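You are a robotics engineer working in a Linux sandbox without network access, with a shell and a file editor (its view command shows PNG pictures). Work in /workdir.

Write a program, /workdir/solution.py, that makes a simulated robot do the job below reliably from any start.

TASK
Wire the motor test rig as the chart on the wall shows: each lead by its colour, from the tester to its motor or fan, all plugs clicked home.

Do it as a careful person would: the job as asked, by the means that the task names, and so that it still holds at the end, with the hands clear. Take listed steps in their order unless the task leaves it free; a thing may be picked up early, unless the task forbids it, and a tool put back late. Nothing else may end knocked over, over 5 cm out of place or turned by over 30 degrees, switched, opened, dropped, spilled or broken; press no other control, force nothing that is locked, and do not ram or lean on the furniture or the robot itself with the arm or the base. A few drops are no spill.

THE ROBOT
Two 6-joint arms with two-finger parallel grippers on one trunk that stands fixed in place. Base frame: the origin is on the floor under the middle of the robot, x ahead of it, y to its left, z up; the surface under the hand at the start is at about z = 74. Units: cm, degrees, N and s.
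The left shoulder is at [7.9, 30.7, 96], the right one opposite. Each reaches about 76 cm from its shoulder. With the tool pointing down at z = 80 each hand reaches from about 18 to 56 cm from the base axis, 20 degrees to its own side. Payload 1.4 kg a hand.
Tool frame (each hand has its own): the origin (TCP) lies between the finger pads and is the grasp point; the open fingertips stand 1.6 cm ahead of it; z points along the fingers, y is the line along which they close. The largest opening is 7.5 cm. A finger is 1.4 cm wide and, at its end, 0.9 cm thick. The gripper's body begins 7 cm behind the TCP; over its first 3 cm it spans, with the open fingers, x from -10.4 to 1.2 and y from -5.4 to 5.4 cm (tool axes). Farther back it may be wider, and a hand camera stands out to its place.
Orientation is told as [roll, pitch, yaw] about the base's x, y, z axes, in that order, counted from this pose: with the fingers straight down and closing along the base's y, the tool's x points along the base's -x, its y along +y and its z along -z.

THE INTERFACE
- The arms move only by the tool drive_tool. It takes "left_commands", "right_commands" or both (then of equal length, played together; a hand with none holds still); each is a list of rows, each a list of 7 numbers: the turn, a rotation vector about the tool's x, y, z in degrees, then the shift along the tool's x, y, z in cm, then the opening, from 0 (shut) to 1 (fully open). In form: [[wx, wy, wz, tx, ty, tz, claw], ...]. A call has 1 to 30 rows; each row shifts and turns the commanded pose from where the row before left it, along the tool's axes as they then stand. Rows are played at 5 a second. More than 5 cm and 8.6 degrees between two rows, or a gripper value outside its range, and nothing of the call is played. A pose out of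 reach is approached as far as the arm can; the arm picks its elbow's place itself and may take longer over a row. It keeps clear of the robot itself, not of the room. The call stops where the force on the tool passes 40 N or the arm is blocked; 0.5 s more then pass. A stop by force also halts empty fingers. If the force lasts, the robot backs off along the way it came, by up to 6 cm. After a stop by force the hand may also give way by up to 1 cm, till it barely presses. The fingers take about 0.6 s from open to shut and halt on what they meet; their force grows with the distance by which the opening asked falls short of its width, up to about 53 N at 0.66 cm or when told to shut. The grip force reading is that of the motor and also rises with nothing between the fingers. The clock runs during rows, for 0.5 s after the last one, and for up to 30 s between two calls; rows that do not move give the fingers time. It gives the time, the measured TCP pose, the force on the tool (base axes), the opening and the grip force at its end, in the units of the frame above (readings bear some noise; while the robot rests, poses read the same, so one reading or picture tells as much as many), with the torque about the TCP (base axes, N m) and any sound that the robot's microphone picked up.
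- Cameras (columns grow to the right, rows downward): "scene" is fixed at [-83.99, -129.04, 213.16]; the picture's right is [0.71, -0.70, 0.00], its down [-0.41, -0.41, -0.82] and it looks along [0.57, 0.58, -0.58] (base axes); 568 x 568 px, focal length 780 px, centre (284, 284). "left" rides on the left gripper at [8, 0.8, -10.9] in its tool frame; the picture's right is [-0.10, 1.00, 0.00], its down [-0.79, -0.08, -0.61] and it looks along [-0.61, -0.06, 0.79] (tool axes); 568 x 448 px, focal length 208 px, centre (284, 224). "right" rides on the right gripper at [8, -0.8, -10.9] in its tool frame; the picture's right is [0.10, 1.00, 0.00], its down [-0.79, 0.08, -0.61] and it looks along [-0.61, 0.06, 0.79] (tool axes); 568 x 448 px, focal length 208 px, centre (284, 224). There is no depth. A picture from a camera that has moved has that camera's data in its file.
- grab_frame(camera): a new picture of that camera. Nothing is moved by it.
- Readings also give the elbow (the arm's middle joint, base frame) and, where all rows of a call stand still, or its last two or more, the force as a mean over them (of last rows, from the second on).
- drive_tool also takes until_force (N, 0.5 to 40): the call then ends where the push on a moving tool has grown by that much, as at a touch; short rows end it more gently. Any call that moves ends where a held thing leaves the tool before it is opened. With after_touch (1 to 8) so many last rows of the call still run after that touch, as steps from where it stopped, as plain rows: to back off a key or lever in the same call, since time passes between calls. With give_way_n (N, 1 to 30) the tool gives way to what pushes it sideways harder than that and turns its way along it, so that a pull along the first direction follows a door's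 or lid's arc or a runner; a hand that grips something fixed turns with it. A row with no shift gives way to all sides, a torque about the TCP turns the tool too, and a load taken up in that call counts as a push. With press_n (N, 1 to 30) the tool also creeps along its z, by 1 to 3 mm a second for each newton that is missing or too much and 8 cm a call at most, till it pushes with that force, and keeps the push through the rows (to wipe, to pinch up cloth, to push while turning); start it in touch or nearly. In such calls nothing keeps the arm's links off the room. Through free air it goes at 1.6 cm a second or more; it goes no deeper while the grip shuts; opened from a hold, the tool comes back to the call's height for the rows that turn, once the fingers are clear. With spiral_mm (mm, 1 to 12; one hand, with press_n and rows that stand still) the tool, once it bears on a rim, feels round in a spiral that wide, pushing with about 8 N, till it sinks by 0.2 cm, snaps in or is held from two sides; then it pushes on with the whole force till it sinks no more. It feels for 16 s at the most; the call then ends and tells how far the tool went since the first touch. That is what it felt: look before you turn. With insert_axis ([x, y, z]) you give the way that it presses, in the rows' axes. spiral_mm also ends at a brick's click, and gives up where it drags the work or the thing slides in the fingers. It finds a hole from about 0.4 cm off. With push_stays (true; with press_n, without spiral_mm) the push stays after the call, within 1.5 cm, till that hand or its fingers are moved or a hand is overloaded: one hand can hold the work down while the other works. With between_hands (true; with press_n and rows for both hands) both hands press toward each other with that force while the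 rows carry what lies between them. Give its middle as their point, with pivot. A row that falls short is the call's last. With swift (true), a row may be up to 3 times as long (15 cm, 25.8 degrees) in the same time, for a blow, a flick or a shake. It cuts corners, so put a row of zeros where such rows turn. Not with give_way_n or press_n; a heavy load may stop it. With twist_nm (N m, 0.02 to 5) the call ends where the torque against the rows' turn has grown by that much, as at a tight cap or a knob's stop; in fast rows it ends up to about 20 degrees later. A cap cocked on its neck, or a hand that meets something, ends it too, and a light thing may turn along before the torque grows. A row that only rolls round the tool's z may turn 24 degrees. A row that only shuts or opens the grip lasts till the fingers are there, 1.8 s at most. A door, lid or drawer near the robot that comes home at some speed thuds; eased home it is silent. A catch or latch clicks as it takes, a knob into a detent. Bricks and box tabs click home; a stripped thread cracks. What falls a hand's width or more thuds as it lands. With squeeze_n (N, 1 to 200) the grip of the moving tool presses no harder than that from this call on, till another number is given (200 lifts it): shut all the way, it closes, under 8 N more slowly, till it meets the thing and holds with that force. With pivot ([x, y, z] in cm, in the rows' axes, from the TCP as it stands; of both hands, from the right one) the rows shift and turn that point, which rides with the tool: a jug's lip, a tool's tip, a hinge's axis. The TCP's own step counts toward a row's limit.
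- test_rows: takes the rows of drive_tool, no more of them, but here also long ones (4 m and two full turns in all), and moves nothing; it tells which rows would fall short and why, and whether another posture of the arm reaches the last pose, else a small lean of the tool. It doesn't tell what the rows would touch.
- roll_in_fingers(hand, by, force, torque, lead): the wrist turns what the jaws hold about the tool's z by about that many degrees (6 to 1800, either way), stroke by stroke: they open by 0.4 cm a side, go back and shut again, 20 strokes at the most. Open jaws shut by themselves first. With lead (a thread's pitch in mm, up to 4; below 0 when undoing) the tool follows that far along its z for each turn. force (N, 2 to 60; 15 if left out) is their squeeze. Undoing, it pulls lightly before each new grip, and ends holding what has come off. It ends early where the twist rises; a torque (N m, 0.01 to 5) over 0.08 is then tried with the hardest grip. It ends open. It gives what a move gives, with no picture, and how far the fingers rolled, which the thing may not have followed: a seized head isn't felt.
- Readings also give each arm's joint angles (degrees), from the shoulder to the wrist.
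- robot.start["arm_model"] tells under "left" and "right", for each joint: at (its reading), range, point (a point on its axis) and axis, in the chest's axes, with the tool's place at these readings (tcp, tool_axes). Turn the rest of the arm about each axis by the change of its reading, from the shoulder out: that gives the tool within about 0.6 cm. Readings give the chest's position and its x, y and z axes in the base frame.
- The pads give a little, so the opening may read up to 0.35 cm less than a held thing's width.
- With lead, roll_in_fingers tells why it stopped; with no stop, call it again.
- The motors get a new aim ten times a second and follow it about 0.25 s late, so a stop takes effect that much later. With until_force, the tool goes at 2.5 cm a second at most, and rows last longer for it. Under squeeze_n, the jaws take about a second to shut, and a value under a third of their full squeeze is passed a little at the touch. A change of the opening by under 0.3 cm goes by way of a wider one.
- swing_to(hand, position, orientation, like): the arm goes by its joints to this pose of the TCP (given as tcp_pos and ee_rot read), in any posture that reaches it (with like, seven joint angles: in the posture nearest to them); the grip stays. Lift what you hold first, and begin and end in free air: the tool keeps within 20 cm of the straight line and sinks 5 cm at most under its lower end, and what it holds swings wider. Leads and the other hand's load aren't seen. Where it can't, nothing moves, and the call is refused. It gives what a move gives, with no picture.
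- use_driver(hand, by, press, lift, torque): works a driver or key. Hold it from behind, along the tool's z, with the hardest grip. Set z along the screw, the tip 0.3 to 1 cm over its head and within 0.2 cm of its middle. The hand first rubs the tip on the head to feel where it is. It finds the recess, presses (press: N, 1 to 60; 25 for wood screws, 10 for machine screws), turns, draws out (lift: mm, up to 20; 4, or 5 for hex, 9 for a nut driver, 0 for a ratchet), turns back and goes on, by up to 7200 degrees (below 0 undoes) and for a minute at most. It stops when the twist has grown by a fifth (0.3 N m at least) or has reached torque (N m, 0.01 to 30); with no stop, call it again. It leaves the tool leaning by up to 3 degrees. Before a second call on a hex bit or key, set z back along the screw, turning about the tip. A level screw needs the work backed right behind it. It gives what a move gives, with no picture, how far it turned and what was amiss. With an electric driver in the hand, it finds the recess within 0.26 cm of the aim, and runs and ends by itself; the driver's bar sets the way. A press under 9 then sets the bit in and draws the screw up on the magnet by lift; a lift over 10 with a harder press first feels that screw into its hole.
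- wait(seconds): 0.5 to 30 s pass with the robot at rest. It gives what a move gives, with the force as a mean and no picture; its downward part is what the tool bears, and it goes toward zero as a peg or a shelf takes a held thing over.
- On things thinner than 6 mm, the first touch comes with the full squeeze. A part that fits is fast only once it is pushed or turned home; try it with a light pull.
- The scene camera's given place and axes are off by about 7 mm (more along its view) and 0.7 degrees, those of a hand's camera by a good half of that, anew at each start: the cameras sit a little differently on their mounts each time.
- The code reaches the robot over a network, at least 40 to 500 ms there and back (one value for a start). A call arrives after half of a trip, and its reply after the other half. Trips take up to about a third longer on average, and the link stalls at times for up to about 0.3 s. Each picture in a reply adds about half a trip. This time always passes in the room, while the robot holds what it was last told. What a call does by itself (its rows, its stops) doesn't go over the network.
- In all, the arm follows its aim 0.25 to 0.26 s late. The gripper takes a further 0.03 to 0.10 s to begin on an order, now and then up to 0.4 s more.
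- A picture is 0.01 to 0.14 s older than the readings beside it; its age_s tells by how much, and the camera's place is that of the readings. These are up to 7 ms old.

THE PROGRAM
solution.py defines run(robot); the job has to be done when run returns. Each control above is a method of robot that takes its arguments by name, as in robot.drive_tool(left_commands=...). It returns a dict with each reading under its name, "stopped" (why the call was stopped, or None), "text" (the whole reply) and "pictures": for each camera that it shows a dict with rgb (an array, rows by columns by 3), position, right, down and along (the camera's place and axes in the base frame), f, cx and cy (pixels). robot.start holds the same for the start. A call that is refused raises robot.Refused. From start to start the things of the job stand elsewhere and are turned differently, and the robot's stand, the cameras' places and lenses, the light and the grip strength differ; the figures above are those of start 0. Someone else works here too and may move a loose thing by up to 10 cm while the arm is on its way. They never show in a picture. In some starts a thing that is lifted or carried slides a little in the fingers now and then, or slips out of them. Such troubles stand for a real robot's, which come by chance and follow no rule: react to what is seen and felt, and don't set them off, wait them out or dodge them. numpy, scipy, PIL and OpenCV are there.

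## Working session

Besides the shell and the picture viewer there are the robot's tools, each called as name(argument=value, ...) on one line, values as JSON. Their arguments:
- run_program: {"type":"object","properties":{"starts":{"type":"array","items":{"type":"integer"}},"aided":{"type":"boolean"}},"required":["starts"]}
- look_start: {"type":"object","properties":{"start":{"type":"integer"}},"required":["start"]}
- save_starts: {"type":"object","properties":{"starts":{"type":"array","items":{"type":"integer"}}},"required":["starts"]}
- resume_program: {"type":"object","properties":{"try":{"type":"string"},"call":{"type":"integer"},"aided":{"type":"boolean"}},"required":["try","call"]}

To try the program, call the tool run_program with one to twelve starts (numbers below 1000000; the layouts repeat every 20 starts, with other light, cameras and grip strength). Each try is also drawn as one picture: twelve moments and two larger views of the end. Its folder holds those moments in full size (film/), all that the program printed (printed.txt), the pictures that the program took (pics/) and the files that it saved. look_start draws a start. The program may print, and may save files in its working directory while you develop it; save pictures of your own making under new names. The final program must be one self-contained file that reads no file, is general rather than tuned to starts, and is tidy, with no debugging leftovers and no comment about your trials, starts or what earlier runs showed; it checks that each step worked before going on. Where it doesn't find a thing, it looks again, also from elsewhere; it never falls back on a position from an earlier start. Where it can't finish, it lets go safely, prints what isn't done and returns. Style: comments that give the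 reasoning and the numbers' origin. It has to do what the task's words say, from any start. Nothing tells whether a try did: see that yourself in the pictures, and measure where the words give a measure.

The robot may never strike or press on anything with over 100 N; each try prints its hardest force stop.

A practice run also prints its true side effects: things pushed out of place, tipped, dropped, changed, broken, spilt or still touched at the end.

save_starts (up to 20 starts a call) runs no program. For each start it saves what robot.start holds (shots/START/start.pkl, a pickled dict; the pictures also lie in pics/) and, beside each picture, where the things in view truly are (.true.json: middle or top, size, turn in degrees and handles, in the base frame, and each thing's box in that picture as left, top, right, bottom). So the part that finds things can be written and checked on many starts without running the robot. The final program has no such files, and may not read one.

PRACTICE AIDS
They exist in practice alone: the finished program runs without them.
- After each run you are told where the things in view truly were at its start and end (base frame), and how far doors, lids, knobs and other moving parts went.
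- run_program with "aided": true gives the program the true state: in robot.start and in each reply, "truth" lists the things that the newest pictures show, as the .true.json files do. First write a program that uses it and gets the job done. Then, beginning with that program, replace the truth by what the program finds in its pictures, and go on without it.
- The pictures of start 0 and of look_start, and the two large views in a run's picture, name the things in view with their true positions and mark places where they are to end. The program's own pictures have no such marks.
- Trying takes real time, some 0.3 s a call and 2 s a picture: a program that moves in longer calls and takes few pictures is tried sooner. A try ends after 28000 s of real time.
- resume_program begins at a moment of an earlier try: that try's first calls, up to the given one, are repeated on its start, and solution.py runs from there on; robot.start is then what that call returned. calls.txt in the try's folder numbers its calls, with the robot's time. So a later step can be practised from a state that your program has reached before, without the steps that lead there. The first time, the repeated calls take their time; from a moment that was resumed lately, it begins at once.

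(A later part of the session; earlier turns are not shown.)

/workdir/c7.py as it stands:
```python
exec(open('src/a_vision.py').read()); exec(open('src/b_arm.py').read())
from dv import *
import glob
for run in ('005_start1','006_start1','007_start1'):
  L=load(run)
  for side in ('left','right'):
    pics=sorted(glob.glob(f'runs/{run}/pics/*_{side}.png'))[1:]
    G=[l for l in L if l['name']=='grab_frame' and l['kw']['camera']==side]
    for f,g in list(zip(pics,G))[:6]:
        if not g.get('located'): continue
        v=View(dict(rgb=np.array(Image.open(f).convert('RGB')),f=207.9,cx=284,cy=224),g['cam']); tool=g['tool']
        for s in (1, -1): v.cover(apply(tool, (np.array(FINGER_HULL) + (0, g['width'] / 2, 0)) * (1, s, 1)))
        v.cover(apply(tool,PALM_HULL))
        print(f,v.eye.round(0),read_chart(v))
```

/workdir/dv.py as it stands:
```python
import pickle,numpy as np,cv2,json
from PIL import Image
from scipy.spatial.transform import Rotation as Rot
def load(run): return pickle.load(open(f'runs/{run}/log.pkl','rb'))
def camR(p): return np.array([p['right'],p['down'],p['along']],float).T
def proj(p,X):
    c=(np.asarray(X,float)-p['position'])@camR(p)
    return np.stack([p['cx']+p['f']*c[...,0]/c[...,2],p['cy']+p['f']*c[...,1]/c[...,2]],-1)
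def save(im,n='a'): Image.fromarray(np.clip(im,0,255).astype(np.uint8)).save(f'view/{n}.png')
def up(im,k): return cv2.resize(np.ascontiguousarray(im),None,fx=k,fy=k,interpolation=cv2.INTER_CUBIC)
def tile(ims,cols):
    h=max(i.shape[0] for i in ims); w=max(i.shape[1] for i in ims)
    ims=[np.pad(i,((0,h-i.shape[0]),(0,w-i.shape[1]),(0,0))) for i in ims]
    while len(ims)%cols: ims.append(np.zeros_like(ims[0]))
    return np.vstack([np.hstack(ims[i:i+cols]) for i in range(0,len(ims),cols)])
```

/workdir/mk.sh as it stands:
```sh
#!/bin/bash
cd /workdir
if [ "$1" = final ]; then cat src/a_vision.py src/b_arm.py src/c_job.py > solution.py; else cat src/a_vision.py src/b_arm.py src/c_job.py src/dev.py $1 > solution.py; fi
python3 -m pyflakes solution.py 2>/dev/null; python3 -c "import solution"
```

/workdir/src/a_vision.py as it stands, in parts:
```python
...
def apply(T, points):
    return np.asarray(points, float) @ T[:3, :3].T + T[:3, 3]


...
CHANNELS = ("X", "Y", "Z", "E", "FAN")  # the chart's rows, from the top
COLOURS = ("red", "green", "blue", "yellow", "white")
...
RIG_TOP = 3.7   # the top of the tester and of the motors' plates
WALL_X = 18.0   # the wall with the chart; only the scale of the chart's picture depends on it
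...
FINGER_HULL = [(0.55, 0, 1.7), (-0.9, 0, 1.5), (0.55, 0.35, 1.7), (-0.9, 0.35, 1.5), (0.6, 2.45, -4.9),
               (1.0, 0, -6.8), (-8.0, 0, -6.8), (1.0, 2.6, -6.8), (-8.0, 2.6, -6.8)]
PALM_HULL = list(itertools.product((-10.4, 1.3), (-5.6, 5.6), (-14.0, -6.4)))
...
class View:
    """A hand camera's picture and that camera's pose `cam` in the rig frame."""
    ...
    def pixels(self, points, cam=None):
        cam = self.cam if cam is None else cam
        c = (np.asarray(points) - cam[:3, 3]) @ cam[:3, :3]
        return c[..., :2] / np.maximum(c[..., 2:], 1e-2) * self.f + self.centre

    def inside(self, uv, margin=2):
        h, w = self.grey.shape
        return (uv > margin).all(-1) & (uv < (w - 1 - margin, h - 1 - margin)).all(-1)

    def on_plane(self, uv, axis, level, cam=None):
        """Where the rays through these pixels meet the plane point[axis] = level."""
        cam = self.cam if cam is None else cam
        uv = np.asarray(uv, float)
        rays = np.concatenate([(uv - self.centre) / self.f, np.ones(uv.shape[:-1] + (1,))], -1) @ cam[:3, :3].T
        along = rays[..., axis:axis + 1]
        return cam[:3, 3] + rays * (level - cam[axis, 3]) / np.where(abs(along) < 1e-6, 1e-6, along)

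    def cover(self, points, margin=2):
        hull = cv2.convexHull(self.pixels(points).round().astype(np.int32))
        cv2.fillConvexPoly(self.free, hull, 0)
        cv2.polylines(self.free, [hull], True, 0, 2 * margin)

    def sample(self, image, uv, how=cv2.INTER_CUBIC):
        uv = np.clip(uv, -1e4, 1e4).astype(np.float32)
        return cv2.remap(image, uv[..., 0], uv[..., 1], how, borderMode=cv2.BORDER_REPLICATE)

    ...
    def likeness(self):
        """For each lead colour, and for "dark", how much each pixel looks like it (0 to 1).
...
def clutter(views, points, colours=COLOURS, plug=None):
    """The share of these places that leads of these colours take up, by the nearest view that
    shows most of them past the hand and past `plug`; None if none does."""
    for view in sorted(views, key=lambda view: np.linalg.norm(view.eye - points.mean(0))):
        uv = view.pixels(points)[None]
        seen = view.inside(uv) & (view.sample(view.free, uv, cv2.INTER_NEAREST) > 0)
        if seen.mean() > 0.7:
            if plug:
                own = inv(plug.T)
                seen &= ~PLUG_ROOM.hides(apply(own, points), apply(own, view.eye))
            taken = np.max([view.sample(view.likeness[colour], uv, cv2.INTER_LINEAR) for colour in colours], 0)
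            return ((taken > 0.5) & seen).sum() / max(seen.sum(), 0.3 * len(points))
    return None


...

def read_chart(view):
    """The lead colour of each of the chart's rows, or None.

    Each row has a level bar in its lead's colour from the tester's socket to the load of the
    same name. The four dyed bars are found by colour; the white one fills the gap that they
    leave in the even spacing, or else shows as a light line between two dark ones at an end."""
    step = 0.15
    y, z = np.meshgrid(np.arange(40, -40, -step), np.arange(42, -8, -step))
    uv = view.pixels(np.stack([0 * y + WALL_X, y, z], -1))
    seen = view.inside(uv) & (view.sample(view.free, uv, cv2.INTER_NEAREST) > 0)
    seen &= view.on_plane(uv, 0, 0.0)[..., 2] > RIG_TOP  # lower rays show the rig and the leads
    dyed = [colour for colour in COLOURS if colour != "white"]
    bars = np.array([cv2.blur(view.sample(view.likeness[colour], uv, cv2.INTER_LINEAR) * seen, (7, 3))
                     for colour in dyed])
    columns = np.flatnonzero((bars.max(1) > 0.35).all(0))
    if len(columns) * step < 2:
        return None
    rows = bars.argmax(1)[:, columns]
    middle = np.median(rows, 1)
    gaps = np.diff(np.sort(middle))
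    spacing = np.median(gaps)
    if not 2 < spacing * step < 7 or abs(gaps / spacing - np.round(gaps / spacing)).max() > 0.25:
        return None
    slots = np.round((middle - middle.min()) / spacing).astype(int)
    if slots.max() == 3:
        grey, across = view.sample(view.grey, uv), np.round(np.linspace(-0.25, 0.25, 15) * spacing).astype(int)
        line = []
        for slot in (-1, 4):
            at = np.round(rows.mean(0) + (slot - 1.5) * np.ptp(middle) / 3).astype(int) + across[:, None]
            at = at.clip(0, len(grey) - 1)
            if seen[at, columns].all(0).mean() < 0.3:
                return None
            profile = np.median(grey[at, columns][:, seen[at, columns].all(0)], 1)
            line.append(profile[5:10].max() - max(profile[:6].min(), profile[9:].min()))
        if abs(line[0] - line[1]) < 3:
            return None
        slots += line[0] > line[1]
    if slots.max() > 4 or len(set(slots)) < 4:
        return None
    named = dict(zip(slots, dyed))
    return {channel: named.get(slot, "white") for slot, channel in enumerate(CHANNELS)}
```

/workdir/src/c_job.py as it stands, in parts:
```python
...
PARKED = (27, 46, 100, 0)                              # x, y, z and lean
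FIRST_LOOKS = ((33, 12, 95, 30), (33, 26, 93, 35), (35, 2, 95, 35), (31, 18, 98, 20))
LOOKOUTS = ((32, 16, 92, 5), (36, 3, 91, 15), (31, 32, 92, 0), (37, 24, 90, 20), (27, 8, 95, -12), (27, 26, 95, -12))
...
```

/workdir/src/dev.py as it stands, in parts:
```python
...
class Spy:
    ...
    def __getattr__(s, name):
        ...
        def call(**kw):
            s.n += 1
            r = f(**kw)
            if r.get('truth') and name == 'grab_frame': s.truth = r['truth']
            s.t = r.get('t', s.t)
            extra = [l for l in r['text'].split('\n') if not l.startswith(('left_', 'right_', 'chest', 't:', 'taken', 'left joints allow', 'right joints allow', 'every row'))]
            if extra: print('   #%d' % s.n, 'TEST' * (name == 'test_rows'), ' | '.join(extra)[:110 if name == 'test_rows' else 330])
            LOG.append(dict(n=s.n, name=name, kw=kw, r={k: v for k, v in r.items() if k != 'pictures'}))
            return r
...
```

View /workdir/view/a.png

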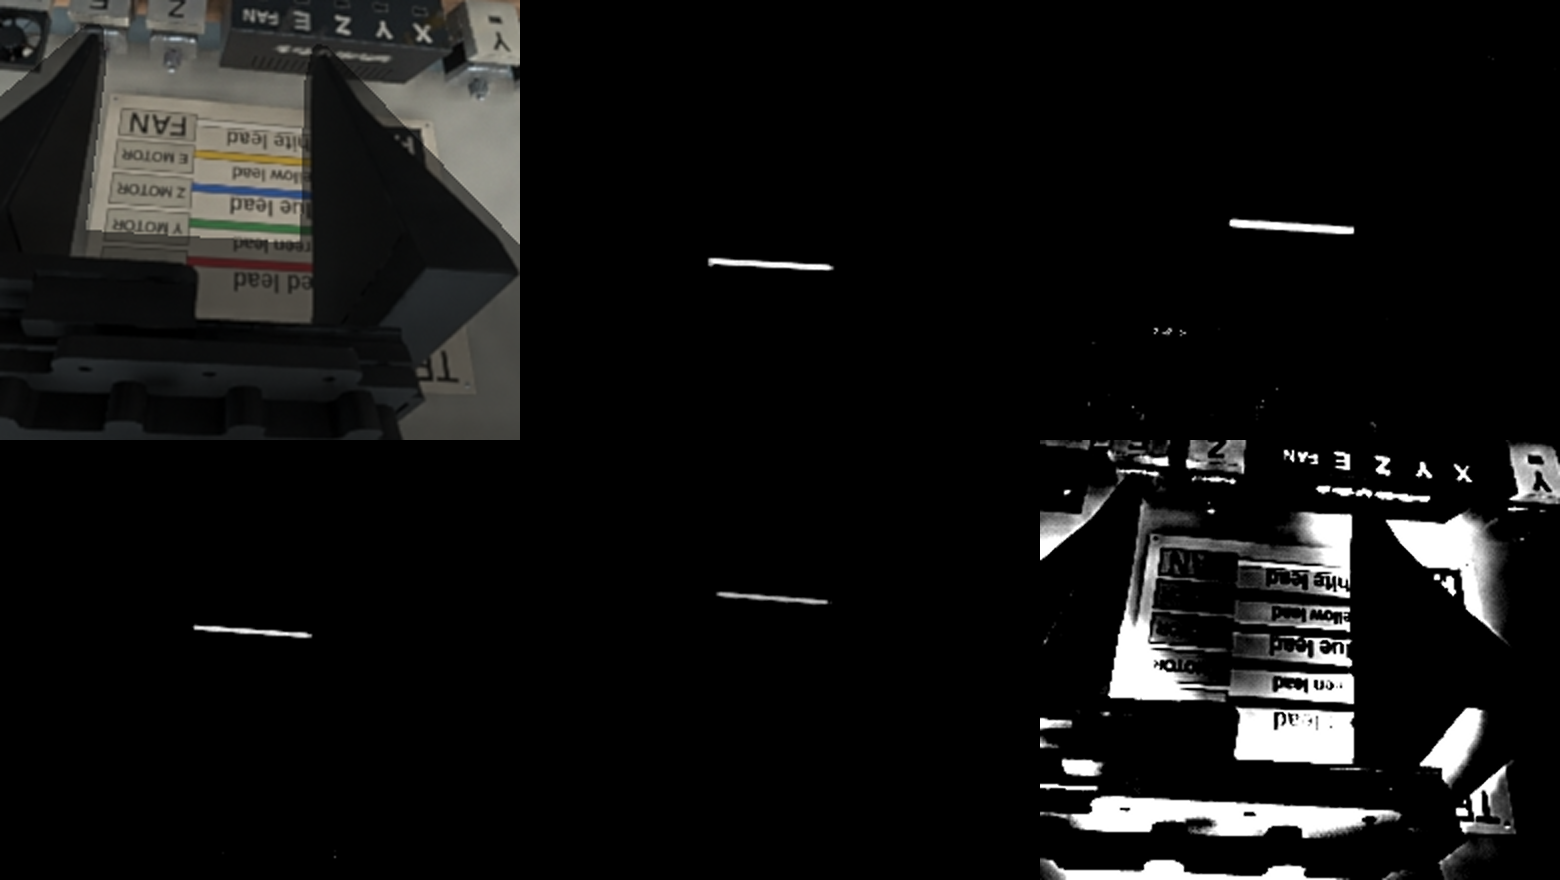

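```bash
cd /workdir && python3 - <<'E'
s=open('src/a_vision.py').read()
s=s.replace('''    seen = view.inside(uv) & (view.sample(view.free, uv, cv2.INTER_NEAREST) > 0)
    seen &= view.on_plane(uv, 0, 0.0)[..., 2] > RIG_TOP  # lower rays show the rig and the leads
''','''    seen = view.inside(uv) & (view.on_plane(uv, 0, 0.0)[..., 2] > RIG_TOP)  # lower rays show the rig
''')
s=s.replace('''    if slots.max() == 3:
        grey,''','''    if slots.max() == 3:
        seen &= view.sample(view.free, uv, cv2.INTER_NEAREST) > 0
        grey,''')
open('src/a_vision.py','w').write(s)
E
python3 c7.py | grep -v None; ./mk.sh
```

```text
(no output)
```

run_program(starts=[1], aided=true)

```text
start 1: the program ran to its end; ended at 33 s after 26 calls; force stops 0; side effects: none; picture: runs/010_start1/film.png
truly, at the start (base frame, cm): red lead middle [28.4, -16.9, 74.3]; red plug middle [35.8, -8.8, 74.6], turned -57.0 degrees; red plug middle [38.7, -13.2, 74.6], turned -57.0 degrees; green lead middle [33.8, 22.2, 74.4]; green plug middle [42.7, 28.9, 74.6], turned -63.0 degrees; green plug middle [44.1, 24.6, 74.6], turned -66.0 degrees; blue lead middle [35.1, -15.3, 74.5]; blue plug middle [45.2, -11.8, 74.6], turned -84.0 degrees; blue plug middle [45.7, -16.9, 74.6], turned -84.0 degrees; yellow lead middle [34.4, 16.2, 74.4]; yellow plug middle [44.9, 19.4, 74.6], turned -84.0 degrees; yellow plug middle [45.3, 14.3, 74.6], turned -87.0 degrees; white lead middle [31.6, -5.4, 74.3]; white plug middle [38.6, 3.0, 74.6], turned -54.0 degrees; white plug middle [41.7, -1.2, 74.6], turned -54.0 degrees
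truly, at the end (base frame, cm): red lead middle [28.4, -16.9, 74.3]; red plug middle [35.8, -8.8, 74.6], turned -57.0 degrees; red plug middle [38.7, -13.2, 74.6], turned -57.0 degrees; green lead middle [33.8, 22.2, 74.4]; green plug middle [42.7, 28.9, 74.6], turned -63.0 degrees; green plug middle [44.1, 24.6, 74.6], turned -66.0 degrees; blue lead middle [35.1, -15.3, 74.5]; blue plug middle [45.2, -11.8, 74.6], turned -84.0 degrees; blue plug middle [45.7, -16.9, 74.6], turned -84.0 degrees; yellow lead middle [34.4, 16.2, 74.4]; yellow plug middle [44.9, 19.4, 74.6], turned -84.0 degrees; yellow plug middle [45.3, 14.3, 74.6], turned -87.0 degrees; white lead middle [31.6, -5.4, 74.3]; white plug middle [38.6, 3.0, 74.6], turned -54.0 degrees; white plug middle [41.7, -1.2, 74.6], turned -54.0 degrees; folded orange t-shirt middle [19.1, -56.6, 77.1], turned -89.0 degrees
  #4 calibrate -> (True, array([-0.  , -0.19,  0.21, -0.1 ,  0.08, -0.2 ]))
   #6 look r ok tool [-18.71 -13.08  16.84] [  0.  -30.2   0.7] corr [-1.72 -1.09 -0.17] [-0.1 -0.4  0.8]
  #16 calibrate -> (True, array([ 0.11,  0.11,  0.28,  0.3 , -0.01,  0.16]))
   #18 look l ok tool [-18.67   9.92  17.39] [ -3.1 -33.    1.9] corr [-0.15 -0.62  0.25] [-2.7 -3.3  1.4]
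Stopped: the chart couldn't be read
Not plugged in: tester X, tester Y, tester Z, tester E, tester FAN, load X, load Y, load Z, load E, load FAN
rig [52.53  0.63 78.05 -0.36] real 35 cpu 6
```

```bash
cd /workdir && cat > ld.py <<'E'
exec(open('src/a_vision.py').read()); exec(open('src/b_arm.py').read()); exec(open('src/c_job.py').read())
from dv import *
import glob,os
np.set_printoptions(suppress=True, linewidth=200, precision=2)
def views(run):
    L=load(run); out=[]
    for side in ('left','right'):
        pics=sorted(glob.glob(f'runs/{run}/pics/*_{side}.png'))[1:]
        G=[l for l in L if l['name']=='grab_frame' and l['kw']['camera']==side]
        for f,g in zip(pics,G):
            if 'cam' in g: out.append((g['n'],f,g))
    return sorted(out,key=lambda a:a[0])
def mkview(f,g):
    j=json.load(open(f[:-4]+'.json')) if os.path.exists(f[:-4]+'.json') else {}
    v=View(dict(rgb=np.array(Image.open(f).convert('RGB')),f=g.get('f',j.get('f',207.9)),cx=g.get('cx',284),cy=g.get('cy',224)),g['cam']); tool=g['tool']
    for s in (1, -1): v.cover(apply(tool, (np.array(FINGER_HULL) + (0, g['width'] / 2, 0)) * (1, s, 1)))
    v.cover(apply(tool,PALM_HULL)); v.located=g['located']
    return v
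E
cat > c8.py <<'E'
exec(open('ld.py').read())
ims=[]
for n,f,g in views('010_start1'):
    view=mkview(f,g)
    step = 0.15
    y, z = np.meshgrid(np.arange(40, -40, -step), np.arange(42, -8, -step))
    uv = view.pixels(np.stack([0 * y + WALL_X, y, z], -1))
    seen = view.inside(uv) & (view.on_plane(uv, 0, 0.0)[..., 2] > RIG_TOP)
    ims.append(view.sample(view.rgb,uv)*(0.5+0.5*seen[...,None]))
    print(n,f,view.eye,read_chart(view))
save(tile(ims,3))
E
python3 c8.py; ls runs/010_start1/pics | head -5
```

```text
6 runs/010_start1/pics/007_right.png [-30.84 -14.04  21.96] None
8 runs/010_start1/pics/009_right.png [-31.15 -28.11  18.97] None
10 runs/010_start1/pics/012_right.png [-29.14  -4.09  20.81] None
12 runs/010_start1/pics/014_right.png [-31.76 -19.99  27.07] None
18 runs/010_start1/pics/022_left.png [-31.02  10.97  22.19] None
20 runs/010_start1/pics/024_left.png [-31.02  25.29  18.8 ] None
22 runs/010_start1/pics/027_left.png [-29.95   0.94  21.  ] None
24 runs/010_start1/pics/029_left.png [-31.9   17.12  26.75] None
000_left.json
000_left.png
000_right.json
000_right.png
000_scene.json
```

View /workdir/view/a.png

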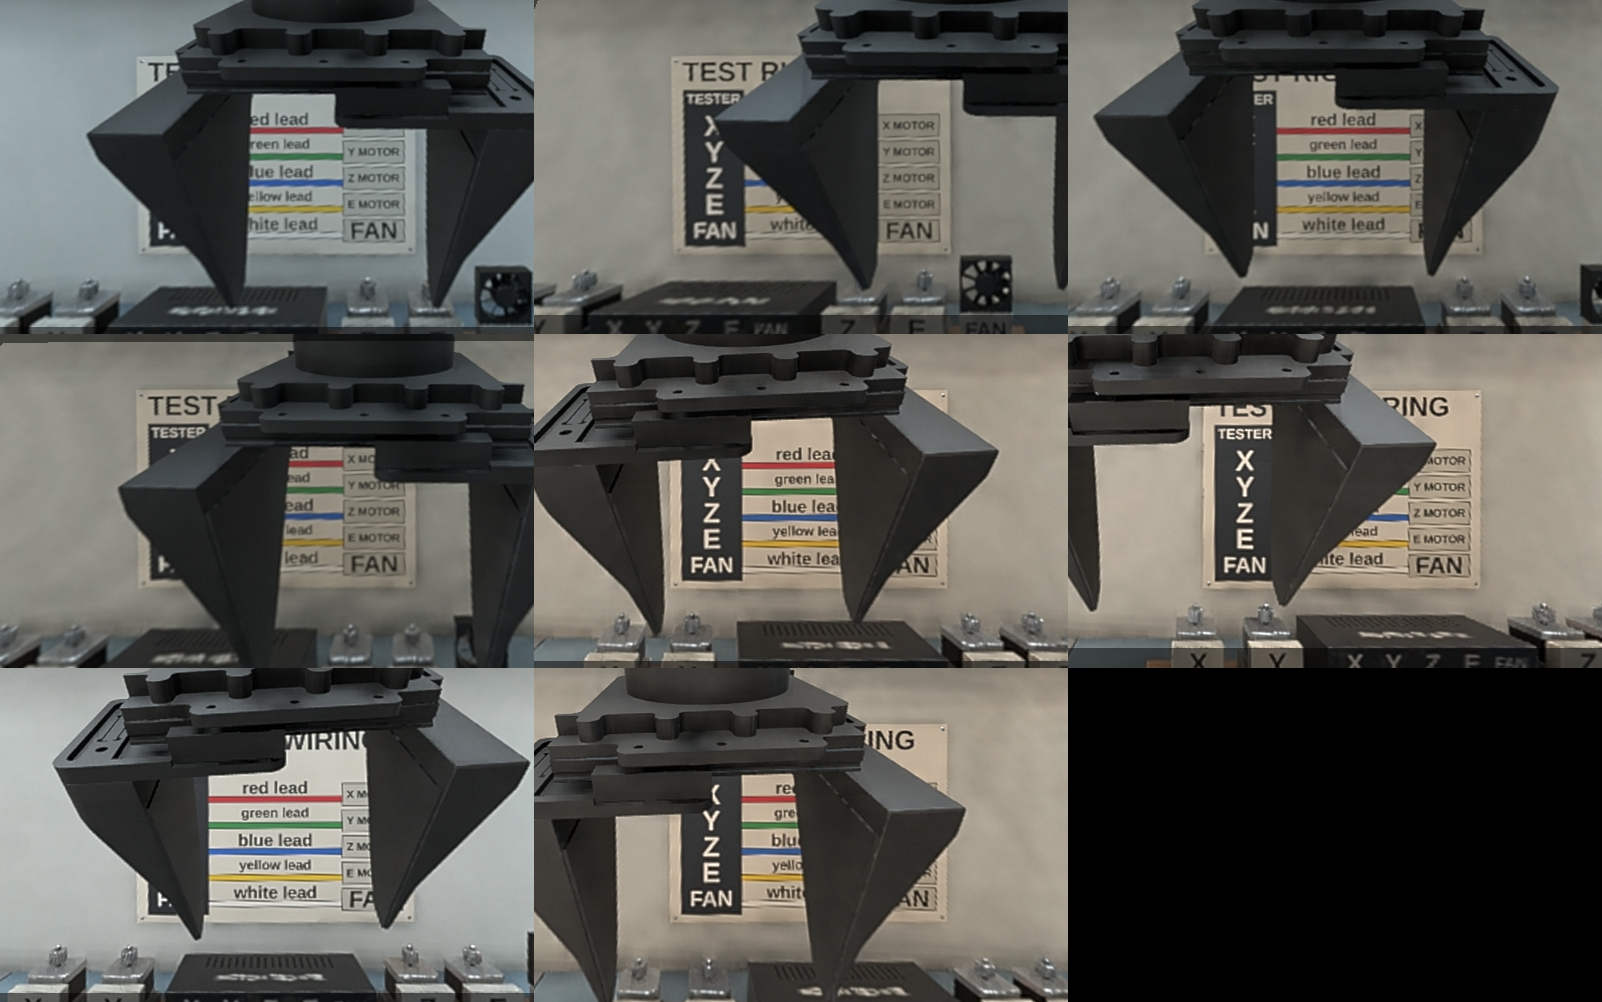

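```bash
cd /workdir && python3 - <<'E'
s=open('src/a_vision.py').read()
i=s.index('def read_chart')
s=s[:i]+'''def read_chart(view):
    """The lead colour of each of the chart's rows, or None.

    Each row has a level bar in its lead's colour, with a caption over it, from the tester's
    socket to the load of the same name. The four dyed bars are found by colour. The white one
    fills the gap that they leave in the even spacing; with no gap it is the last if a caption
    stands under the lowest dyed bar, else the first."""
    step = 0.15
    y, z = np.meshgrid(np.arange(40, -40, -step), np.arange(42, -8, -step))
    uv = view.pixels(np.stack([0 * y + WALL_X, y, z], -1))
    seen = view.inside(uv) & (view.on_plane(uv, 0, 0.0)[..., 2] > RIG_TOP)  # lower rays show the rig
    dyed = [colour for colour in COLOURS if colour != "white"]
    bars = np.array([cv2.blur(view.sample(view.likeness[colour], uv, cv2.INTER_LINEAR) * seen, (7, 3))
                     for colour in dyed])
    columns = np.flatnonzero((bars.max(1) > 0.25).all(0))
    if len(columns) * step < 8:  # less might miss the captions
        return None
    rows = bars.argmax(1)[:, columns]
    middle = np.median(rows, 1)
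    gaps = np.diff(np.sort(middle))
    spacing = np.median(gaps)
    if not 2 < spacing * step < 7 or abs(gaps / spacing - np.round(gaps / spacing)).max() > 0.25:
        return None
    slots = np.round((middle - middle.min()) / spacing).astype(int)
    if slots.max() == 3:
        strokes = cv2.blur(abs(cv2.Sobel(view.sample(view.grey, uv), -1, 1, 0)), (1, 5))
        lettering = strokes[(rows + round(0.55 * spacing)).clip(0, len(z) - 1), columns].mean(1)
        share = lettering[slots == 3][0] / np.median(lettering[slots < 3])
        if 0.35 < share < 0.55:
            return None
        slots += share < 0.5
    if slots.max() > 4 or len(set(slots)) < 4:
        return None
    named = dict(zip(slots, dyed))
    return {channel: named.get(slot, "white") for slot, channel in enumerate(CHANNELS)}
'''
open('src/a_vision.py','w').write(s)
s=open('src/c_job.py').read()
s=s.replace("FIRST_LOOKS = ((33, 12, 95, 30), (33, 26, 93, 35), (35, 2, 95, 35), (31, 18, 98, 20))","FIRST_LOOKS = ((34, 2, 95, 35), (33, 10, 95, 35), (34, -5, 95, 35), (33, 18, 95, 35))")
open('src/c_job.py','w').write(s)
E
python3 c8.py; ./mk.sh
```

```text
6 runs/010_start1/pics/007_right.png [-30.84 -14.04  21.96] {'X': 'red', 'Y': 'green', 'Z': 'blue', 'E': 'yellow', 'FAN': 'white'}
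8 runs/010_start1/pics/009_right.png [-31.15 -28.11  18.97] None
10 runs/010_start1/pics/012_right.png [-29.14  -4.09  20.81] {'X': 'red', 'Y': 'green', 'Z': 'blue', 'E': 'yellow', 'FAN': 'white'}
12 runs/010_start1/pics/014_right.png [-31.76 -19.99  27.07] None
18 runs/010_start1/pics/022_left.png [-31.02  10.97  22.19] {'X': 'red', 'Y': 'green', 'Z': 'blue', 'E': 'yellow', 'FAN': 'white'}
20 runs/010_start1/pics/024_left.png [-31.02  25.29  18.8 ] None
22 runs/010_start1/pics/027_left.png [-29.95   0.94  21.  ] {'X': 'red', 'Y': 'green', 'Z': 'blue', 'E': 'yellow', 'FAN': 'white'}
24 runs/010_start1/pics/029_left.png [-31.9   17.12  26.75] {'X': 'red', 'Y': 'green', 'Z': 'blue', 'E': 'yellow', 'FAN': 'white'}
```

run_program(starts=[1], aided=true)

```text
start 1: the program ran to its end; ended at 1132 s after 586 calls; force stops 3, the hardest at 53 N; side effects: none; picture: runs/011_start1/film.png
truly, at the start (base frame, cm): red lead middle [28.4, -16.9, 74.3]; red plug middle [35.8, -8.8, 74.6], turned -57.0 degrees; red plug middle [38.7, -13.2, 74.6], turned -57.0 degrees; green lead middle [33.8, 22.2, 74.4]; green plug middle [42.7, 28.9, 74.6], turned -63.0 degrees; green plug middle [44.1, 24.6, 74.6], turned -66.0 degrees; blue lead middle [35.1, -15.3, 74.5]; blue plug middle [45.2, -11.8, 74.6], turned -84.0 degrees; blue plug middle [45.7, -16.9, 74.6], turned -84.0 degrees; yellow lead middle [34.4, 16.2, 74.4]; yellow plug middle [44.9, 19.4, 74.6], turned -84.0 degrees; yellow plug middle [45.3, 14.3, 74.6], turned -87.0 degrees; white lead middle [31.6, -5.4, 74.3]; white plug middle [38.6, 3.0, 74.6], turned -54.0 degrees; white plug middle [41.7, -1.2, 74.6], turned -54.0 degrees
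truly, at the end (base frame, cm): red lead middle [40.2, 5.0, 75.8]; red plug middle [49.3, 8.9, 74.6], turned -95.0 degrees; red plug middle [49.6, 8.6, 78.1], turned -88.0 degrees; green lead middle [39.8, 8.8, 76.1]; green plug middle [49.8, 16.0, 78.0], turned -90.0 degrees; green plug middle [49.8, 4.8, 78.0], turned -87.0 degrees; blue lead middle [39.7, -5.3, 76.7]; blue plug middle [49.8, 1.3, 77.9], turned -91.0 degrees; blue plug middle [49.7, -13.4, 78.1], turned -92.0 degrees; yellow lead middle [43.2, 1.6, 75.5]; yellow plug middle [49.8, -2.5, 78.0], turned -88.0 degrees; yellow plug middle [48.9, -6.5, 74.6], turned -97.0 degrees; white lead middle [33.9, -2.1, 74.3]; white plug middle [42.2, 4.7, 74.6], turned -62.0 degrees; white plug middle [43.2, 2.6, 74.6], turned -53.0 degrees; folded orange t-shirt middle [19.1, -56.6, 77.1], turned -89.0 degrees
16 -3.62] [-1.5 -2.4 26.8] s0.46 lean 50.0 back 1.8 turn 0> ('load', 'FAN')
   #544  stops so far: 3, the hardest at 53 N
   #545 follow white [-6.73 -1.17 -3.35] [-2.2 -1.3 25.9] s0.65 share 0.83 rel [-1.44 -0.7   6.47] TRUE [44.4, 0.1, 74.6] yaw 28 tilt 90
   #546  stops so far: 3, the hardest at 53 N
   #547 follow white [-6.77 -1.19 -3.36] [-1.7 -1.9 25.8] s0.62 share 0.54 rel [-1.57 -0.32  3.02] TRUE [44.4, 0.1, 74.6] yaw 28 tilt 90
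   #548  stops so far: 3, the hardest at 53 N
   #549 follow white [-6.71 -1.16 -3.35] [-0.7 -1.5 27.6] s0.48 share 0.41 rel [-1.21  0.12  1.95] TRUE [44.5, 0.1, 74.6] yaw 29 tilt 91
   #550  stops so far: 3, the hardest at 53 N
white lead: the fingers didn't close on the plug alone
   #551  stops so far: 3, the hardest at 53 N
   #552  stops so far: 3, the hardest at 53 N
   #553  stops so far: 3, the hardest at 53 N
   #555  stops so far: 3, the hardest at 53 N
   #556  stops so far: 3, the hardest at 53 N
   #558  stops so far: 3, the hardest at 53 N
   #560  stops so far: 3, the hardest at 53 N
   #562  stops so far: 3, the hardest at 53 N
   #564  stops so far: 3, the hardest at 53 N
   #565 look l NOT LOCATED tool [-24.32   6.36  16.15] [-1.9  7.7  0.2] corr [-0.1   0.14 -0.05] [ 0.2  0.1 -0. ]
   #566  stops so far: 3, the hardest at 53 N
   #567  stops so far: 3, the hardest at 53 N
   #569  stops so far: 3, the hardest at 53 N
   #570 look r NOT LOCATED tool [-24.19  -9.41  16.43] [ 1.2 11.7  0.8] corr [ 0.07  0.01 -0.06] [ 0.1  0.2 -0. ]
   #571  stops so far: 3, the hardest at 53 N
   #573  stops so far: 3, the hardest at 53 N
   #574  stops so far: 3, the hardest at 53 N
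   #576  stops so far: 3, the hardest at 53 N
   #577  stops so far: 3, the hardest at 53 N
   #579  stops so far: 3, the hardest at 53 N
  #580 survey -> 12 views white [-8.78  3.57 -3.38] [-0.  -2.6 31.3] s0.64 TRUE [42.2, 4.7, 74.6] yaw 29 tilt 90
#581 t1118 plug_in <right white [-8.78  3.57 -3.38] [-0.  -2.6 31.3] s0.64 lean 50.0 back 1.8 turn 0> ('tester', 'FAN')
   #582  stops so far: 3, the hardest at 53 N
   #583 look r ok tool [-9.9   1.88  3.38] [ -0.4 -48.9  32. ] corr [ 0.24 -0.33 -0.39] [-0.9  0.5  0.6]
   #583 follow None None TRUE [42.2, 4.7, 74.6] yaw 29 tilt 90
white lead: the plug isn't where it was
   #584  stops so far: 3, the hardest at 53 N
   #585  stops so far: 3, the hardest at 53 N
   #586  stops so far: 3, the hardest at 53 N
Not plugged in: tester FAN, load X, load FAN
rig [52.42  0.5  77.91 -0.58] real 1451 cpu 334
```

```bash
cd /workdir && sed -i "s/'every row'))\]/'every row', ' stops so', 'stops so', 'force stops')) and 'stops so far' not in l[:30]]/" src/dev.py && grep -v "^   #[0-9]*  stops so far" runs/011_start1/printed.txt | cut -c1-260 | head -120
```

```text
  #4 calibrate -> (True, array([-0.01, -0.21,  0.24, -0.11,  0.07, -0.22]))
   #6 look r ok tool [-17.62  -3.16  16.56] [ -0.4 -35.2   1.3] corr [-1.65 -1.18 -0.48] [-0.5 -0.3  0.9]
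  #6 begin -> ({'X': 'red', 'Y': 'green', 'Z': 'blue', 'E': 'yellow', 'FAN': 'white'}, array([51.78,  0.8 , 78.04, -1.23]))
   #8 look r ok tool [-19.28 -17.12  13.91] [ 0.6 -6.1  0.1] corr [-0.09  0.08  0.36] [ 0.9 -1.  -0.8]
  #10 survey -> 2 views red [-15.07 -10.03  -3.7 ] [-5.5 -2.1 33.5] s0.55 TRUE [35.8, -8.8, 74.6] yaw 32 tilt 90 | red [-12.14 -14.44  -3.76] [-4.3 -2.4 34.7] s0.49 TRUE [38.7, -13.2, 74.6] yaw 32 tilt 90 | green [-6.4  23.76 -3.9 ] [-1.6 -1.2 26.4] s0.31 TRUE
  #12 survey -> 1 views white [-12.7    1.67  -3.  ] [-1.7 -0.4 35.4] s0.48 TRUE [38.6, 3.0, 74.6] yaw 35 tilt 90 | white [-9.45 -2.42 -3.28] [-2.8 -1.8 35.8] s0.41 TRUE [41.7, -1.2, 74.6] yaw 35 tilt 90
#13 t19 plug_in <right white [-9.45 -2.42 -3.28] [-2.8 -1.8 35.8] s0.41 lean 50.0 back 1.8 turn 0> ('load', 'FAN')
   #15 follow white [-9.76 -2.77 -3.17] [-0.4 -0.8 37.1] s0.64 share 0.63 rel [-1.28 -0.09  7.16] TRUE [41.7, -1.2, 74.6] yaw 35 tilt 90
   #17 follow white [-9.62 -2.58 -3.39] [-1.1 -1.2 37.7] s0.61 share 0.32 rel [-2.06 -0.14  2.82] TRUE [41.7, -1.2, 74.6] yaw 35 tilt 90
   #19 follow None None TRUE [41.7, -1.2, 74.6] yaw 35 tilt 90
white lead: the plug was lost from sight
  #22 survey -> 1 views white [-12.64   1.7   -3.07] [-2.5 -0.6 36.2] s0.49 TRUE [38.6, 3.0, 74.6] yaw 35 tilt 90 | white [-9.34 -2.41 -3.41] [-5.3 -1.8 35.9] s0.37 TRUE [41.7, -1.2, 74.6] yaw 35 tilt 90
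#23 t32 plug_in <right white [-12.64   1.7   -3.07] [-2.5 -0.6 36.2] s0.49 lean 50.0 back 1.8 turn 0> ('tester', 'FAN')
   #25 follow white [-12.88   1.4   -3.11] [-0.  -0.3 37.7] s0.62 share 0.62 rel [-1.51 -0.22  7.33] TRUE [38.6, 3.0, 74.6] yaw 35 tilt 90
   #27 follow None None TRUE [38.6, 3.0, 74.6] yaw 35 tilt 90
white lead: the plug was lost from sight
  #30 survey -> 1 views white [-12.57   1.74  -3.17] [-1.8 -0.5 35.6] s0.54 TRUE [38.6, 3.0, 74.6] yaw 35 tilt 90 | white [-9.56 -2.42 -3.14] [-1.2 -1.8 36.9] s0.47 TRUE [41.7, -1.2, 74.6] yaw 35 tilt 90
#31 t45 plug_in <right white [-9.56 -2.42 -3.14] [-1.2 -1.8 36.9] s0.47 lean 50.0 back 1.8 turn 0> ('load', 'FAN')
   #33 follow white [-9.81 -2.78 -3.12] [ 0.5 -0.3 37.1] s0.65 share 0.65 rel [-1.6   0.06  7.3 ] TRUE [41.7, -1.2, 74.6] yaw 35 tilt 90
   #35 follow white [-9.71 -2.69 -3.3 ] [-1.4  1.  37.6] s0.36 share 0.37 rel [-1.74 -0.12  2.8 ] TRUE [41.7, -1.2, 74.6] yaw 36 tilt 90
   #37 follow None None TRUE [41.7, -1.2, 74.6] yaw 36 tilt 90
white lead: the plug was lost from sight
  #42 calibrate -> (True, array([ 0.12,  0.08,  0.27,  0.33, -0.01,  0.11]))
   #44 look l ok tool [-19.45  14.04  14.04] [-1.7 -9.5  0.8] corr [ 0.05 -0.51 -0.14] [-1.6 -4.3  1.1]
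  #44 survey -> 1 views yellow [-6.14 18.22 -3.33] [ 0.3 -1.2  5.6] s0.53 TRUE [44.9, 19.4, 74.6] yaw 7 tilt 90 | yellow [-5.8  13.15 -3.39] [-2.  -2.8  2.5] s0.49 TRUE [45.3, 14.3, 74.6] yaw 4 tilt 90
#46 t70 plug_in <right yellow [-5.8  13.15 -3.39] [-2.  -2.8  2.5] s0.49 lean 50.0 back 1.8 turn 0> ('load', 'E')
   #48 look r ok tool [-7.45 13.1   3.6 ] [ -0.7 -50.6   3.1] corr [ 0.25 -0.   -0.56] [-0.4 -0.4 -0. ]
   #48 follow yellow [-5.61 13.15 -3.41] [ 0.  -2.8  3.8] s0.63 share 0.84 rel [-1.84  0.07  7.01] TRUE [45.3, 14.3, 74.6] yaw 4 tilt 90
   #50 follow yellow [-5.41 13.18 -3.48] [ 0.1 -2.4  4.1] s0.65 share 0.84 rel [-1.95  0.06  2.51] TRUE [45.3, 14.3, 74.6] yaw 4 tilt 90
   #52 follow yellow [-5.36 13.2  -3.49] [ 0.1 -2.3  5.5] s0.69 share 0.47 rel [-1.87 -0.08  0.88] TRUE [45.3, 14.3, 74.6] yaw 4 tilt 90
  #53 pick -> held [0.08 0.   0.15] [ 0.  -0.3  0. ] width 1.46
   #55 look r ok tool [ -6.65 -20.97   1.33] [  1.4 -49.   -0.8] corr [-0.16  0.37  0.46] [1.  0.4 0. ]
  #55 check_hold -> held [0.07 0.05 0.11] [ 0.5 -1.   0.1] plug [ -4.79 -20.9    0.38] [ 1.4 -0.   0.4] TRUE [46.1, -19.6, 78.4] yaw 2 tilt 91
  #57 check_hold -> held [0.07 0.04 0.11] [ 0.3 -1.2  0.4] plug [ -2.71 -21.13   0.06] [ 0.1 -0.3  0.3] TRUE [48.2, -19.8, 78.1] yaw 1 tilt 91
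   #59  the right tool went since the first touch: [0.58, 0.02, 0.21] | heard: snap | stops so far: 1, the hardest at 42 N | stopped in row 8 (right hand): the force on the tool passed its limit at 42 N (the readings are from after the stop); the commanded pos
  #59 seat -> True tip [ 0.91 -0.06 -0.09]
  #64 survey -> 1 views yellow [-7.35 10.59 -3.22] [-0.7 -0.9 60.1] s0.44 TRUE [43.8, 11.7, 74.6] yaw 59 tilt 90
#66 t117 plug_in <right yellow [-7.35 10.59 -3.22] [-0.7 -0.9 60.1] s0.44 lean 50.0 back 1.8 turn 0> ('tester', 'E')
   #68 look r ok tool [-8.06  8.31  3.8 ] [ -1.8 -49.3  60.8] corr [ 0.18 -0.5  -0.42] [-1.2 -0.1 -0.4]
   #68 follow yellow [-7.3  10.37 -3.31] [ 1.1  0.1 60. ] s0.60 share 0.83 rel [-2.16 -0.37  7.11] TRUE [43.8, 11.7, 74.6] yaw 59 tilt 90
   #70 follow yellow [-7.34 10.35 -3.35] [ 1. -1. 60.] s0.61 share 0.73 rel [-1.76 -0.11  2.82] TRUE [43.8, 11.7, 74.6] yaw 59 tilt 90
   #72 follow yellow [-7.36 10.3  -3.36] [ 0.9 -0.9 59.9] s0.64 share 0.57 rel [-1.65  0.02  1.37] TRUE [43.8, 11.7, 74.6] yaw 59 tilt 90
yellow lead: the fingers didn't close on the plug alone
  #78 survey -> 1 views yellow [-4.57  9.9  -3.32] [-1.6 -0.8 59.5] s0.46 TRUE [46.5, 11.1, 74.6] yaw 56 tilt 90
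#79 t137 plug_in <left yellow [-4.57  9.9  -3.32] [-1.6 -0.8 59.5] s0.46 lean 50.0 back 1.8 turn 0> ('tester', 'E')
   #81 follow yellow [-4.34 10.18 -3.57] [-0.1 -0.8 56.9] s0.67 share 0.88 rel [-1.94  0.09  7.48] TRUE [46.5, 11.1, 74.6] yaw 56 tilt 90
   #83 follow yellow [-4.26 10.29 -3.48] [-0.7 -1.5 56.2] s0.69 share 0.80 rel [-1.97 -0.21  2.82] TRUE [46.5, 11.1, 74.6] yaw 56 tilt 90
   #85 follow yellow [-4.3 10.2 -3.4] [-1.4 -3.2 56.3] s0.67 share 0.68 rel [-1.82  0.1   1.22] TRUE [46.5, 11.1, 74.6] yaw 56 tilt 93
  #86 pick -> held [ 0.01  0.   -0.21] [0.  0.4 0. ] width 1.45
  #88 check_hold -> held [-0.04 -0.08  0.18] [-0.1 11.3 -1. ] plug [-4.71 -3.61  0.1 ] [ 0.9 11.  -1.1] TRUE [45.9, -2.3, 77.8] yaw 1 tilt 116
  #90 check_hold -> held [ 0.01 -0.02 -0.07] [ 0.7  0.7 -0.6] plug [-2.53 -3.57 -0.31] [  0.3 -10.4   0.4] TRUE [48.1, -2.4, 77.5] yaw 2 tilt 127
   #92  the left tool went since the first touch: [0.15, -0.13, 0.49] | stops so far: 1, the hardest at 42 N
#93 t183 press_again left ('tester', 'E') -0.7307181029534162
  #98 press_again -> False
  #98 seat -> False tip [ 1.37 -0.57 -0.38]
yellow lead: the plug slipped out
  #105 survey -> 2 views yellow [-1.95 -2.22 -3.27] [-1.8 -0.5 16.4] s0.56 TRUE [49.1, -1.0, 74.6] yaw 19 tilt 90
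#106 t195 plug_in <left yellow [-1.95 -2.22 -3.27] [-1.8 -0.5 16.4] s0.56 lean 50.0 back 1.8 turn 0> ('tester', 'E')
   #108 follow yellow [-1.98 -2.27 -3.27] [-1.  -1.3 17.9] s0.67 share 0.89 rel [-1.09 -0.54  7.49] TRUE [49.1, -1.0, 74.6] yaw 19 tilt 90
   #110 follow yellow [-1.89 -2.26 -3.38] [-1.1 -1.6 19. ] s0.74 share 0.84 rel [-1.72  0.17  2.62] TRUE [49.1, -1.0, 74.6] yaw 19 tilt 90
   #112 follow yellow [-1.85 -2.25 -3.38] [ 0.6 -1.4 18.5] s0.64 share 0.77 rel [-1.93 -0.17  0.98] TRUE [49.1, -1.0, 74.6] yaw 19 tilt 90
  #113 pick -> held [0.12 0.   0.04] [0.  0.3 0. ] width 1.45
  #115 check_hold -> held [ 0.14 -0.07  0.04] [ 0.1 -0.3 -1.1] plug [-4.05 -4.54 -0.05] [-1.4 -1.7 -1.2] TRUE [47.0, -3.3, 77.9] yaw -1 tilt 92
  #117 check_hold -> held [ 0.14 -0.01  0.03] [-0.  -0.6 -0.4] plug [-2.84 -3.69  0.16] [-0.7 -0.5  0.6] TRUE [48.2, -2.5, 78.1] yaw -0 tilt 91
   #119  the left tool went since the first touch: [0.76, 0.11, 0.16] | heard: snap | stops so far: 2, the hardest at 52 N | stopped in row 8 (left hand): it sank and bears again, or is held from two sides; the commanded pose is now the measured one
  #119 seat -> True tip [ 0.76  0.02 -0.07]
  #123 survey -> 1 views green [-8.4   6.45 -3.34] [-2.1  0.4 70.5] s0.74 TRUE [42.6, 7.5, 74.6] yaw 71 tilt 89 | green [-13.18   8.14  -3.4 ] [-1.7  1.5 63.9] s0.63 TRUE [37.8, 9.3, 74.6] yaw 67 tilt 90
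#125 t224 plug_in <right green [-8.4   6.45 -3.34] [-2.1  0.4 70.5] s0.74 lean 50.0 back 1.8 turn 0> ('tester', 'Y')
   #127 follow green [-8.26  6.75 -3.64] [ 1.3 -0.1 69.2] s0.63 share 0.91 rel [-2.05 -0.43  7.61] TRUE [42.6, 7.5, 74.6] yaw 71 tilt 89
   #129 look r ok tool [-8.63  4.8  -1.1 ] [  0.2 -49.9  69.5] corr [ 0.28 -0.33 -0.14] [-0.  -0.  -0.1]
   #129 follow green [-8.24  6.82 -3.48] [ 0.2 -0.3 68.5] s0.64 share 0.88 rel [-2.02 -0.37  2.38] TRUE [42.6, 7.5, 74.6] yaw 71 tilt 89
   #131 follow green [-8.24  6.9  -3.41] [-0.2 -0.2 68.7] s0.60 share 0.76 rel [-1.75  0.05  1.09] TRUE [42.6, 7.7, 74.6] yaw 71 tilt 89
  #132 pick -> held [-0.06  0.   -0.08] [0.  0.5 0. ] width 1.46
   #134 look r ok tool [-5.25  3.73  0.93] [ -0.4 -52.1   0.4] corr [ 0.34  0.27 -0.22] [-0.1 -1.   0.5]
  #134 check_hold -> held [-0.07  0.04 -0.02] [ 0.  -0.   0.5] plug [-3.48  3.77 -0.05] [-0.2 -2.2  0.6] TRUE [47.1, 5.0, 78.0] yaw 2 tilt 90
  #136 check_hold -> held [-0.07  0.04 -0.03] [ 0.1 -0.1  0.2] plug [-2.92  3.82  0.09] [-0.1 -0.6 -0. ] TRUE [47.7, 5.1, 78.2] yaw 2 tilt 88
   #138  the right tool went since the first touch: [0.57, -0.05, -0.02] | heard: snap | stops so far: 2, the hardest at 52 N | stopped in row 8 (right hand): it sank and bears again, or is held from two sides; the commanded pose is now the measured one
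  #138 seat -> True tip [ 1.2  -0.17  0.06]
  #142 survey -> 1 views green [-12.96   9.53  -3.88] [-1.9 -1.6 61. ] s0.35 TRUE [37.8, 10.5, 74.6] yaw 62 tilt 90
#144 t264 plug_in <left green [-12.96   9.53  -3.88] [-1.9 -1.6 61. ] s0.35 lean 50.0 back 1.8 turn 0> ('load', 'Y')
   #146 follow green [-12.81   9.88  -3.72] [-0.2 -1.1 60. ] s0.73 share 0.92 rel [-2.   -0.17  7.08] TRUE [37.8, 10.5, 74.6] yaw 62 tilt 90
   #148 follow green [-13.     9.76  -3.38] [-1.3 -1.7 61.6] s0.58 share 0.88 rel [-1.49 -0.1   2.19] TRUE [37.8, 10.5, 74.6] yaw 62 tilt 90
   #150 follow green [-13.16   9.52  -3.28] [-2.1 -2.4 61.3] s0.69 share 0.83 rel [-1.44 -0.05  0.95] TRUE [37.8, 10.5, 74.6] yaw 62 tilt 90
   #152 follow green [-13.2    9.44  -3.28] [-1.4 -3.4 60.4] s0.68 share 0.86 rel [-1.62  0.01  0.84] TRUE [37.8, 10.5, 74.6] yaw 62 tilt 90
   #154 follow green [-13.13   9.55  -3.32] [-1.4 -2.7 61.3] s0.59 share 0.87 rel [-1.99  0.12  1.03] TRUE [37.8, 10.5, 74.6] yaw 62 tilt 90
  #155 pick -> held [ 0.2   0.   -0.01] [ 0. -0.  0.] width 1.45
  #157 check_hold -> held [ 0.19 -0.05 -0.06] [ 0.4 -0.2 -0.8] plug [-4.45 14.71 -0.04] [ 0.8 -0.7 -0.9] TRUE [46.2, 16.0, 77.9] yaw 2 tilt 90
  #159 check_hold -> held [ 0.18 -0.06 -0.05] [ 0.4 -0.5 -0.6] plug [-2.79 14.8   0.  ] [-0.1 -0.8 -0.1] TRUE [47.9, 16.1, 78.0] yaw 3 tilt 90
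   #161  the left tool went since the first touch: [0.62, 0.08, -0.08] | heard: snap | stops so far: 2, the hardest at 52 N | stopped in row 8 (left hand): it sank and bears again, or is held from two sides; the commanded pose is now the measured one
  #161 seat -> True tip [ 1.15 -0.13 -0.37]
  #168 survey -> 2 views red [-15.17 -10.02  -3.51] [-3.8  0.4 32.7] s0.42 TRUE [35.8, -8.8, 74.6] yaw 34 tilt 90 | red [-12.21 -14.42  -3.63] [-3.1 -2.5 35. ] s0.30 TRUE [38.7, -13.2, 74.6] yaw 34 tilt 90
#169 t300 plug_in <right red [-15.17 -10.02  -3.51] [-3.8  0.4 32.7] s0.42 lean 50.0 back 1.8 turn 0> ('tester', 'X')
   #171 follow red [-14.88  -9.76  -3.73] [-0.  -1.4 32.9] s0.65 share 0.59 rel [-1.94 -0.59  7.33] TRUE [35.8, -8.8, 74.6] yaw 34 tilt 90
   #173 follow red [-14.9   -9.75  -3.63] [ 1.4 -4.2 34.6] s0.53 share 0.41 rel [-1.77 -0.24  2.97] TRUE [35.8, -8.8, 74.6] yaw 34 tilt 90
   #175 follow red [-14.69  -9.61  -3.7 ] [-1.2 -3.4 33. ] s0.48 share 0.45 rel [-1.69 -0.16  1.69] TRUE [36.1, -8.7, 74.6] yaw 31 tilt 90
  #176 pick -> held [-0.13  0.   -0.69] [0.  0.7 0. ] width 1.45
  #178 check_hold -> held [-0.12  0.02 -0.63] [0.1 0.5 0.4] plug [-3.93  7.02 -0.52] [-0.9 -1.1  0. ] TRUE [46.5, 8.2, 77.9] yaw 1 tilt 91
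  #180 check_hold -> held [-0.32  0.04 -0.3 ] [-0.1 -2.5  0.1] plug [-3.1   7.47  0.3 ] [-0.3 -2.8 -0.1] TRUE [47.6, 8.7, 78.3] yaw 1 tilt 90
   #182  the right tool went since the first touch: [0.09, 0.03, 0.91] | stops so far: 2, the hardest at 52 N
#183 t345 press_again right ('tester', 'X') -1.307115727831989
  #188 press_again -> False
  #188 seat -> False tip [1.12 0.74 0.08]
red lead: the plug slipped out
   #204 look l ok tool [-15.56   0.73  12.89] [ -2.8 -19.    1.4] corr [-0.44  0.23 -0.02] [0.2 0.1 0.3]
   #208 look l NOT LOCATED tool [-24.28   5.76  16.09] [-1.9  7.5  0.4] corr [-0.    0.05  0.01] [-0.1  0.3 -0.2]
  #210 survey -> 9 views red [-1.55  7.06 -3.41] [ 2.   2.  63.7] s0.42 TRUE [48.8, 8.5, 75.0] yaw 36 tilt 65 | red [ -8.41 -16.84  -3.38] [  0.9  -2.2 -21.7] s0.41 TRUE [42.7, -15.6, 74.6] yaw -20 tilt 90
#211 t380 plug_in <left red [ -8.41 -16.84  -3.38] [  0.9  -2.2 -21.7] s0.41 lean 50.0 back 1.8 turn 0> ('tester', 'X')
   #213 look l ok tool [ -9.58 -15.95   3.65] [  1.5 -49.9 -22.5] corr [-0.03  0.27 -0.41] [ 1.   0.3 -0.4]
   #213 follow red [ -8.48 -16.74  -3.35] [ -2.6  -0.  -20.9] s0.64 share 0.88 rel [-1.3   0.34  7.  ] TRUE [42.7, -15.6, 74.6] yaw -20 tilt 90
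   #215 follow red [ -8.47 -16.76  -3.35] [ -2.3  -1.  -21.6] s0.64 share 0.78 rel [-1.74  0.2   2.95] TRUE [42.7, -15.6, 74.6] yaw -20 tilt 90
   #217 follow red [ -8.54 -16.7   -3.35] [ -2.2  -0.1 -21.9] s0.61 share 0.74 rel [-1.65  0.06  1.3 ] TRUE [42.7, -15.6, 74.6] yaw -20 tilt 90
  #218 pick -> held [-0.15  0.   -0.28] [0. 0. 0.] width 1.44
   #219  heard: pop | stops so far: 3, the hardest at 53 N
  #220 check_hold -> held [-0.18  0.12 -0.22] [1.  0.1 1.1] plug [-3.83  7.37  0.26] [ 0.9 -1.5  1.6] TRUE [47.3, 8.4, 78.2] yaw 2 tilt 90
  #222 check_hold -> held [-0.18  0.13 -0.23] [ 0.6 -0.   1.3] plug [-2.81  7.37  0.17] [-0.5 -0.6  0.4] TRUE [48.3, 8.4, 78.2] yaw -0 tilt 89
   #224  the left tool went since the first touch: [0.36, 0.25, 0.4] | stops so far: 3, the hardest at 53 N
  #224 seat -> False tip [ 0.3  -0.03 -0.68]
  #226 check_hold -> held [-0.15  0.03 -0.26] [-0.1  0.2 -0.5] plug [-2.    7.39 -0.94] [ 1.3 -1.9 -2.6] TRUE [49.0, 8.5, 77.1] yaw -1 tilt 90
  #228 check_hold -> held [-0.16  0.   -0.21] [-0.   0.1  0.2] plug [-1.93  7.28  0.68] [-0.9 -3.1  1.7] TRUE [49.1, 8.5, 78.4] yaw 3 tilt 78
   #230  the left tool went since the first touch: [0.54, 0.1, 0.06] | heard: snap | stops so far: 3, the hardest at 53 N | stopped in row 8 (left hand): it sank and bears again, or is held from two sides; the commanded pose is now the measured one
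```

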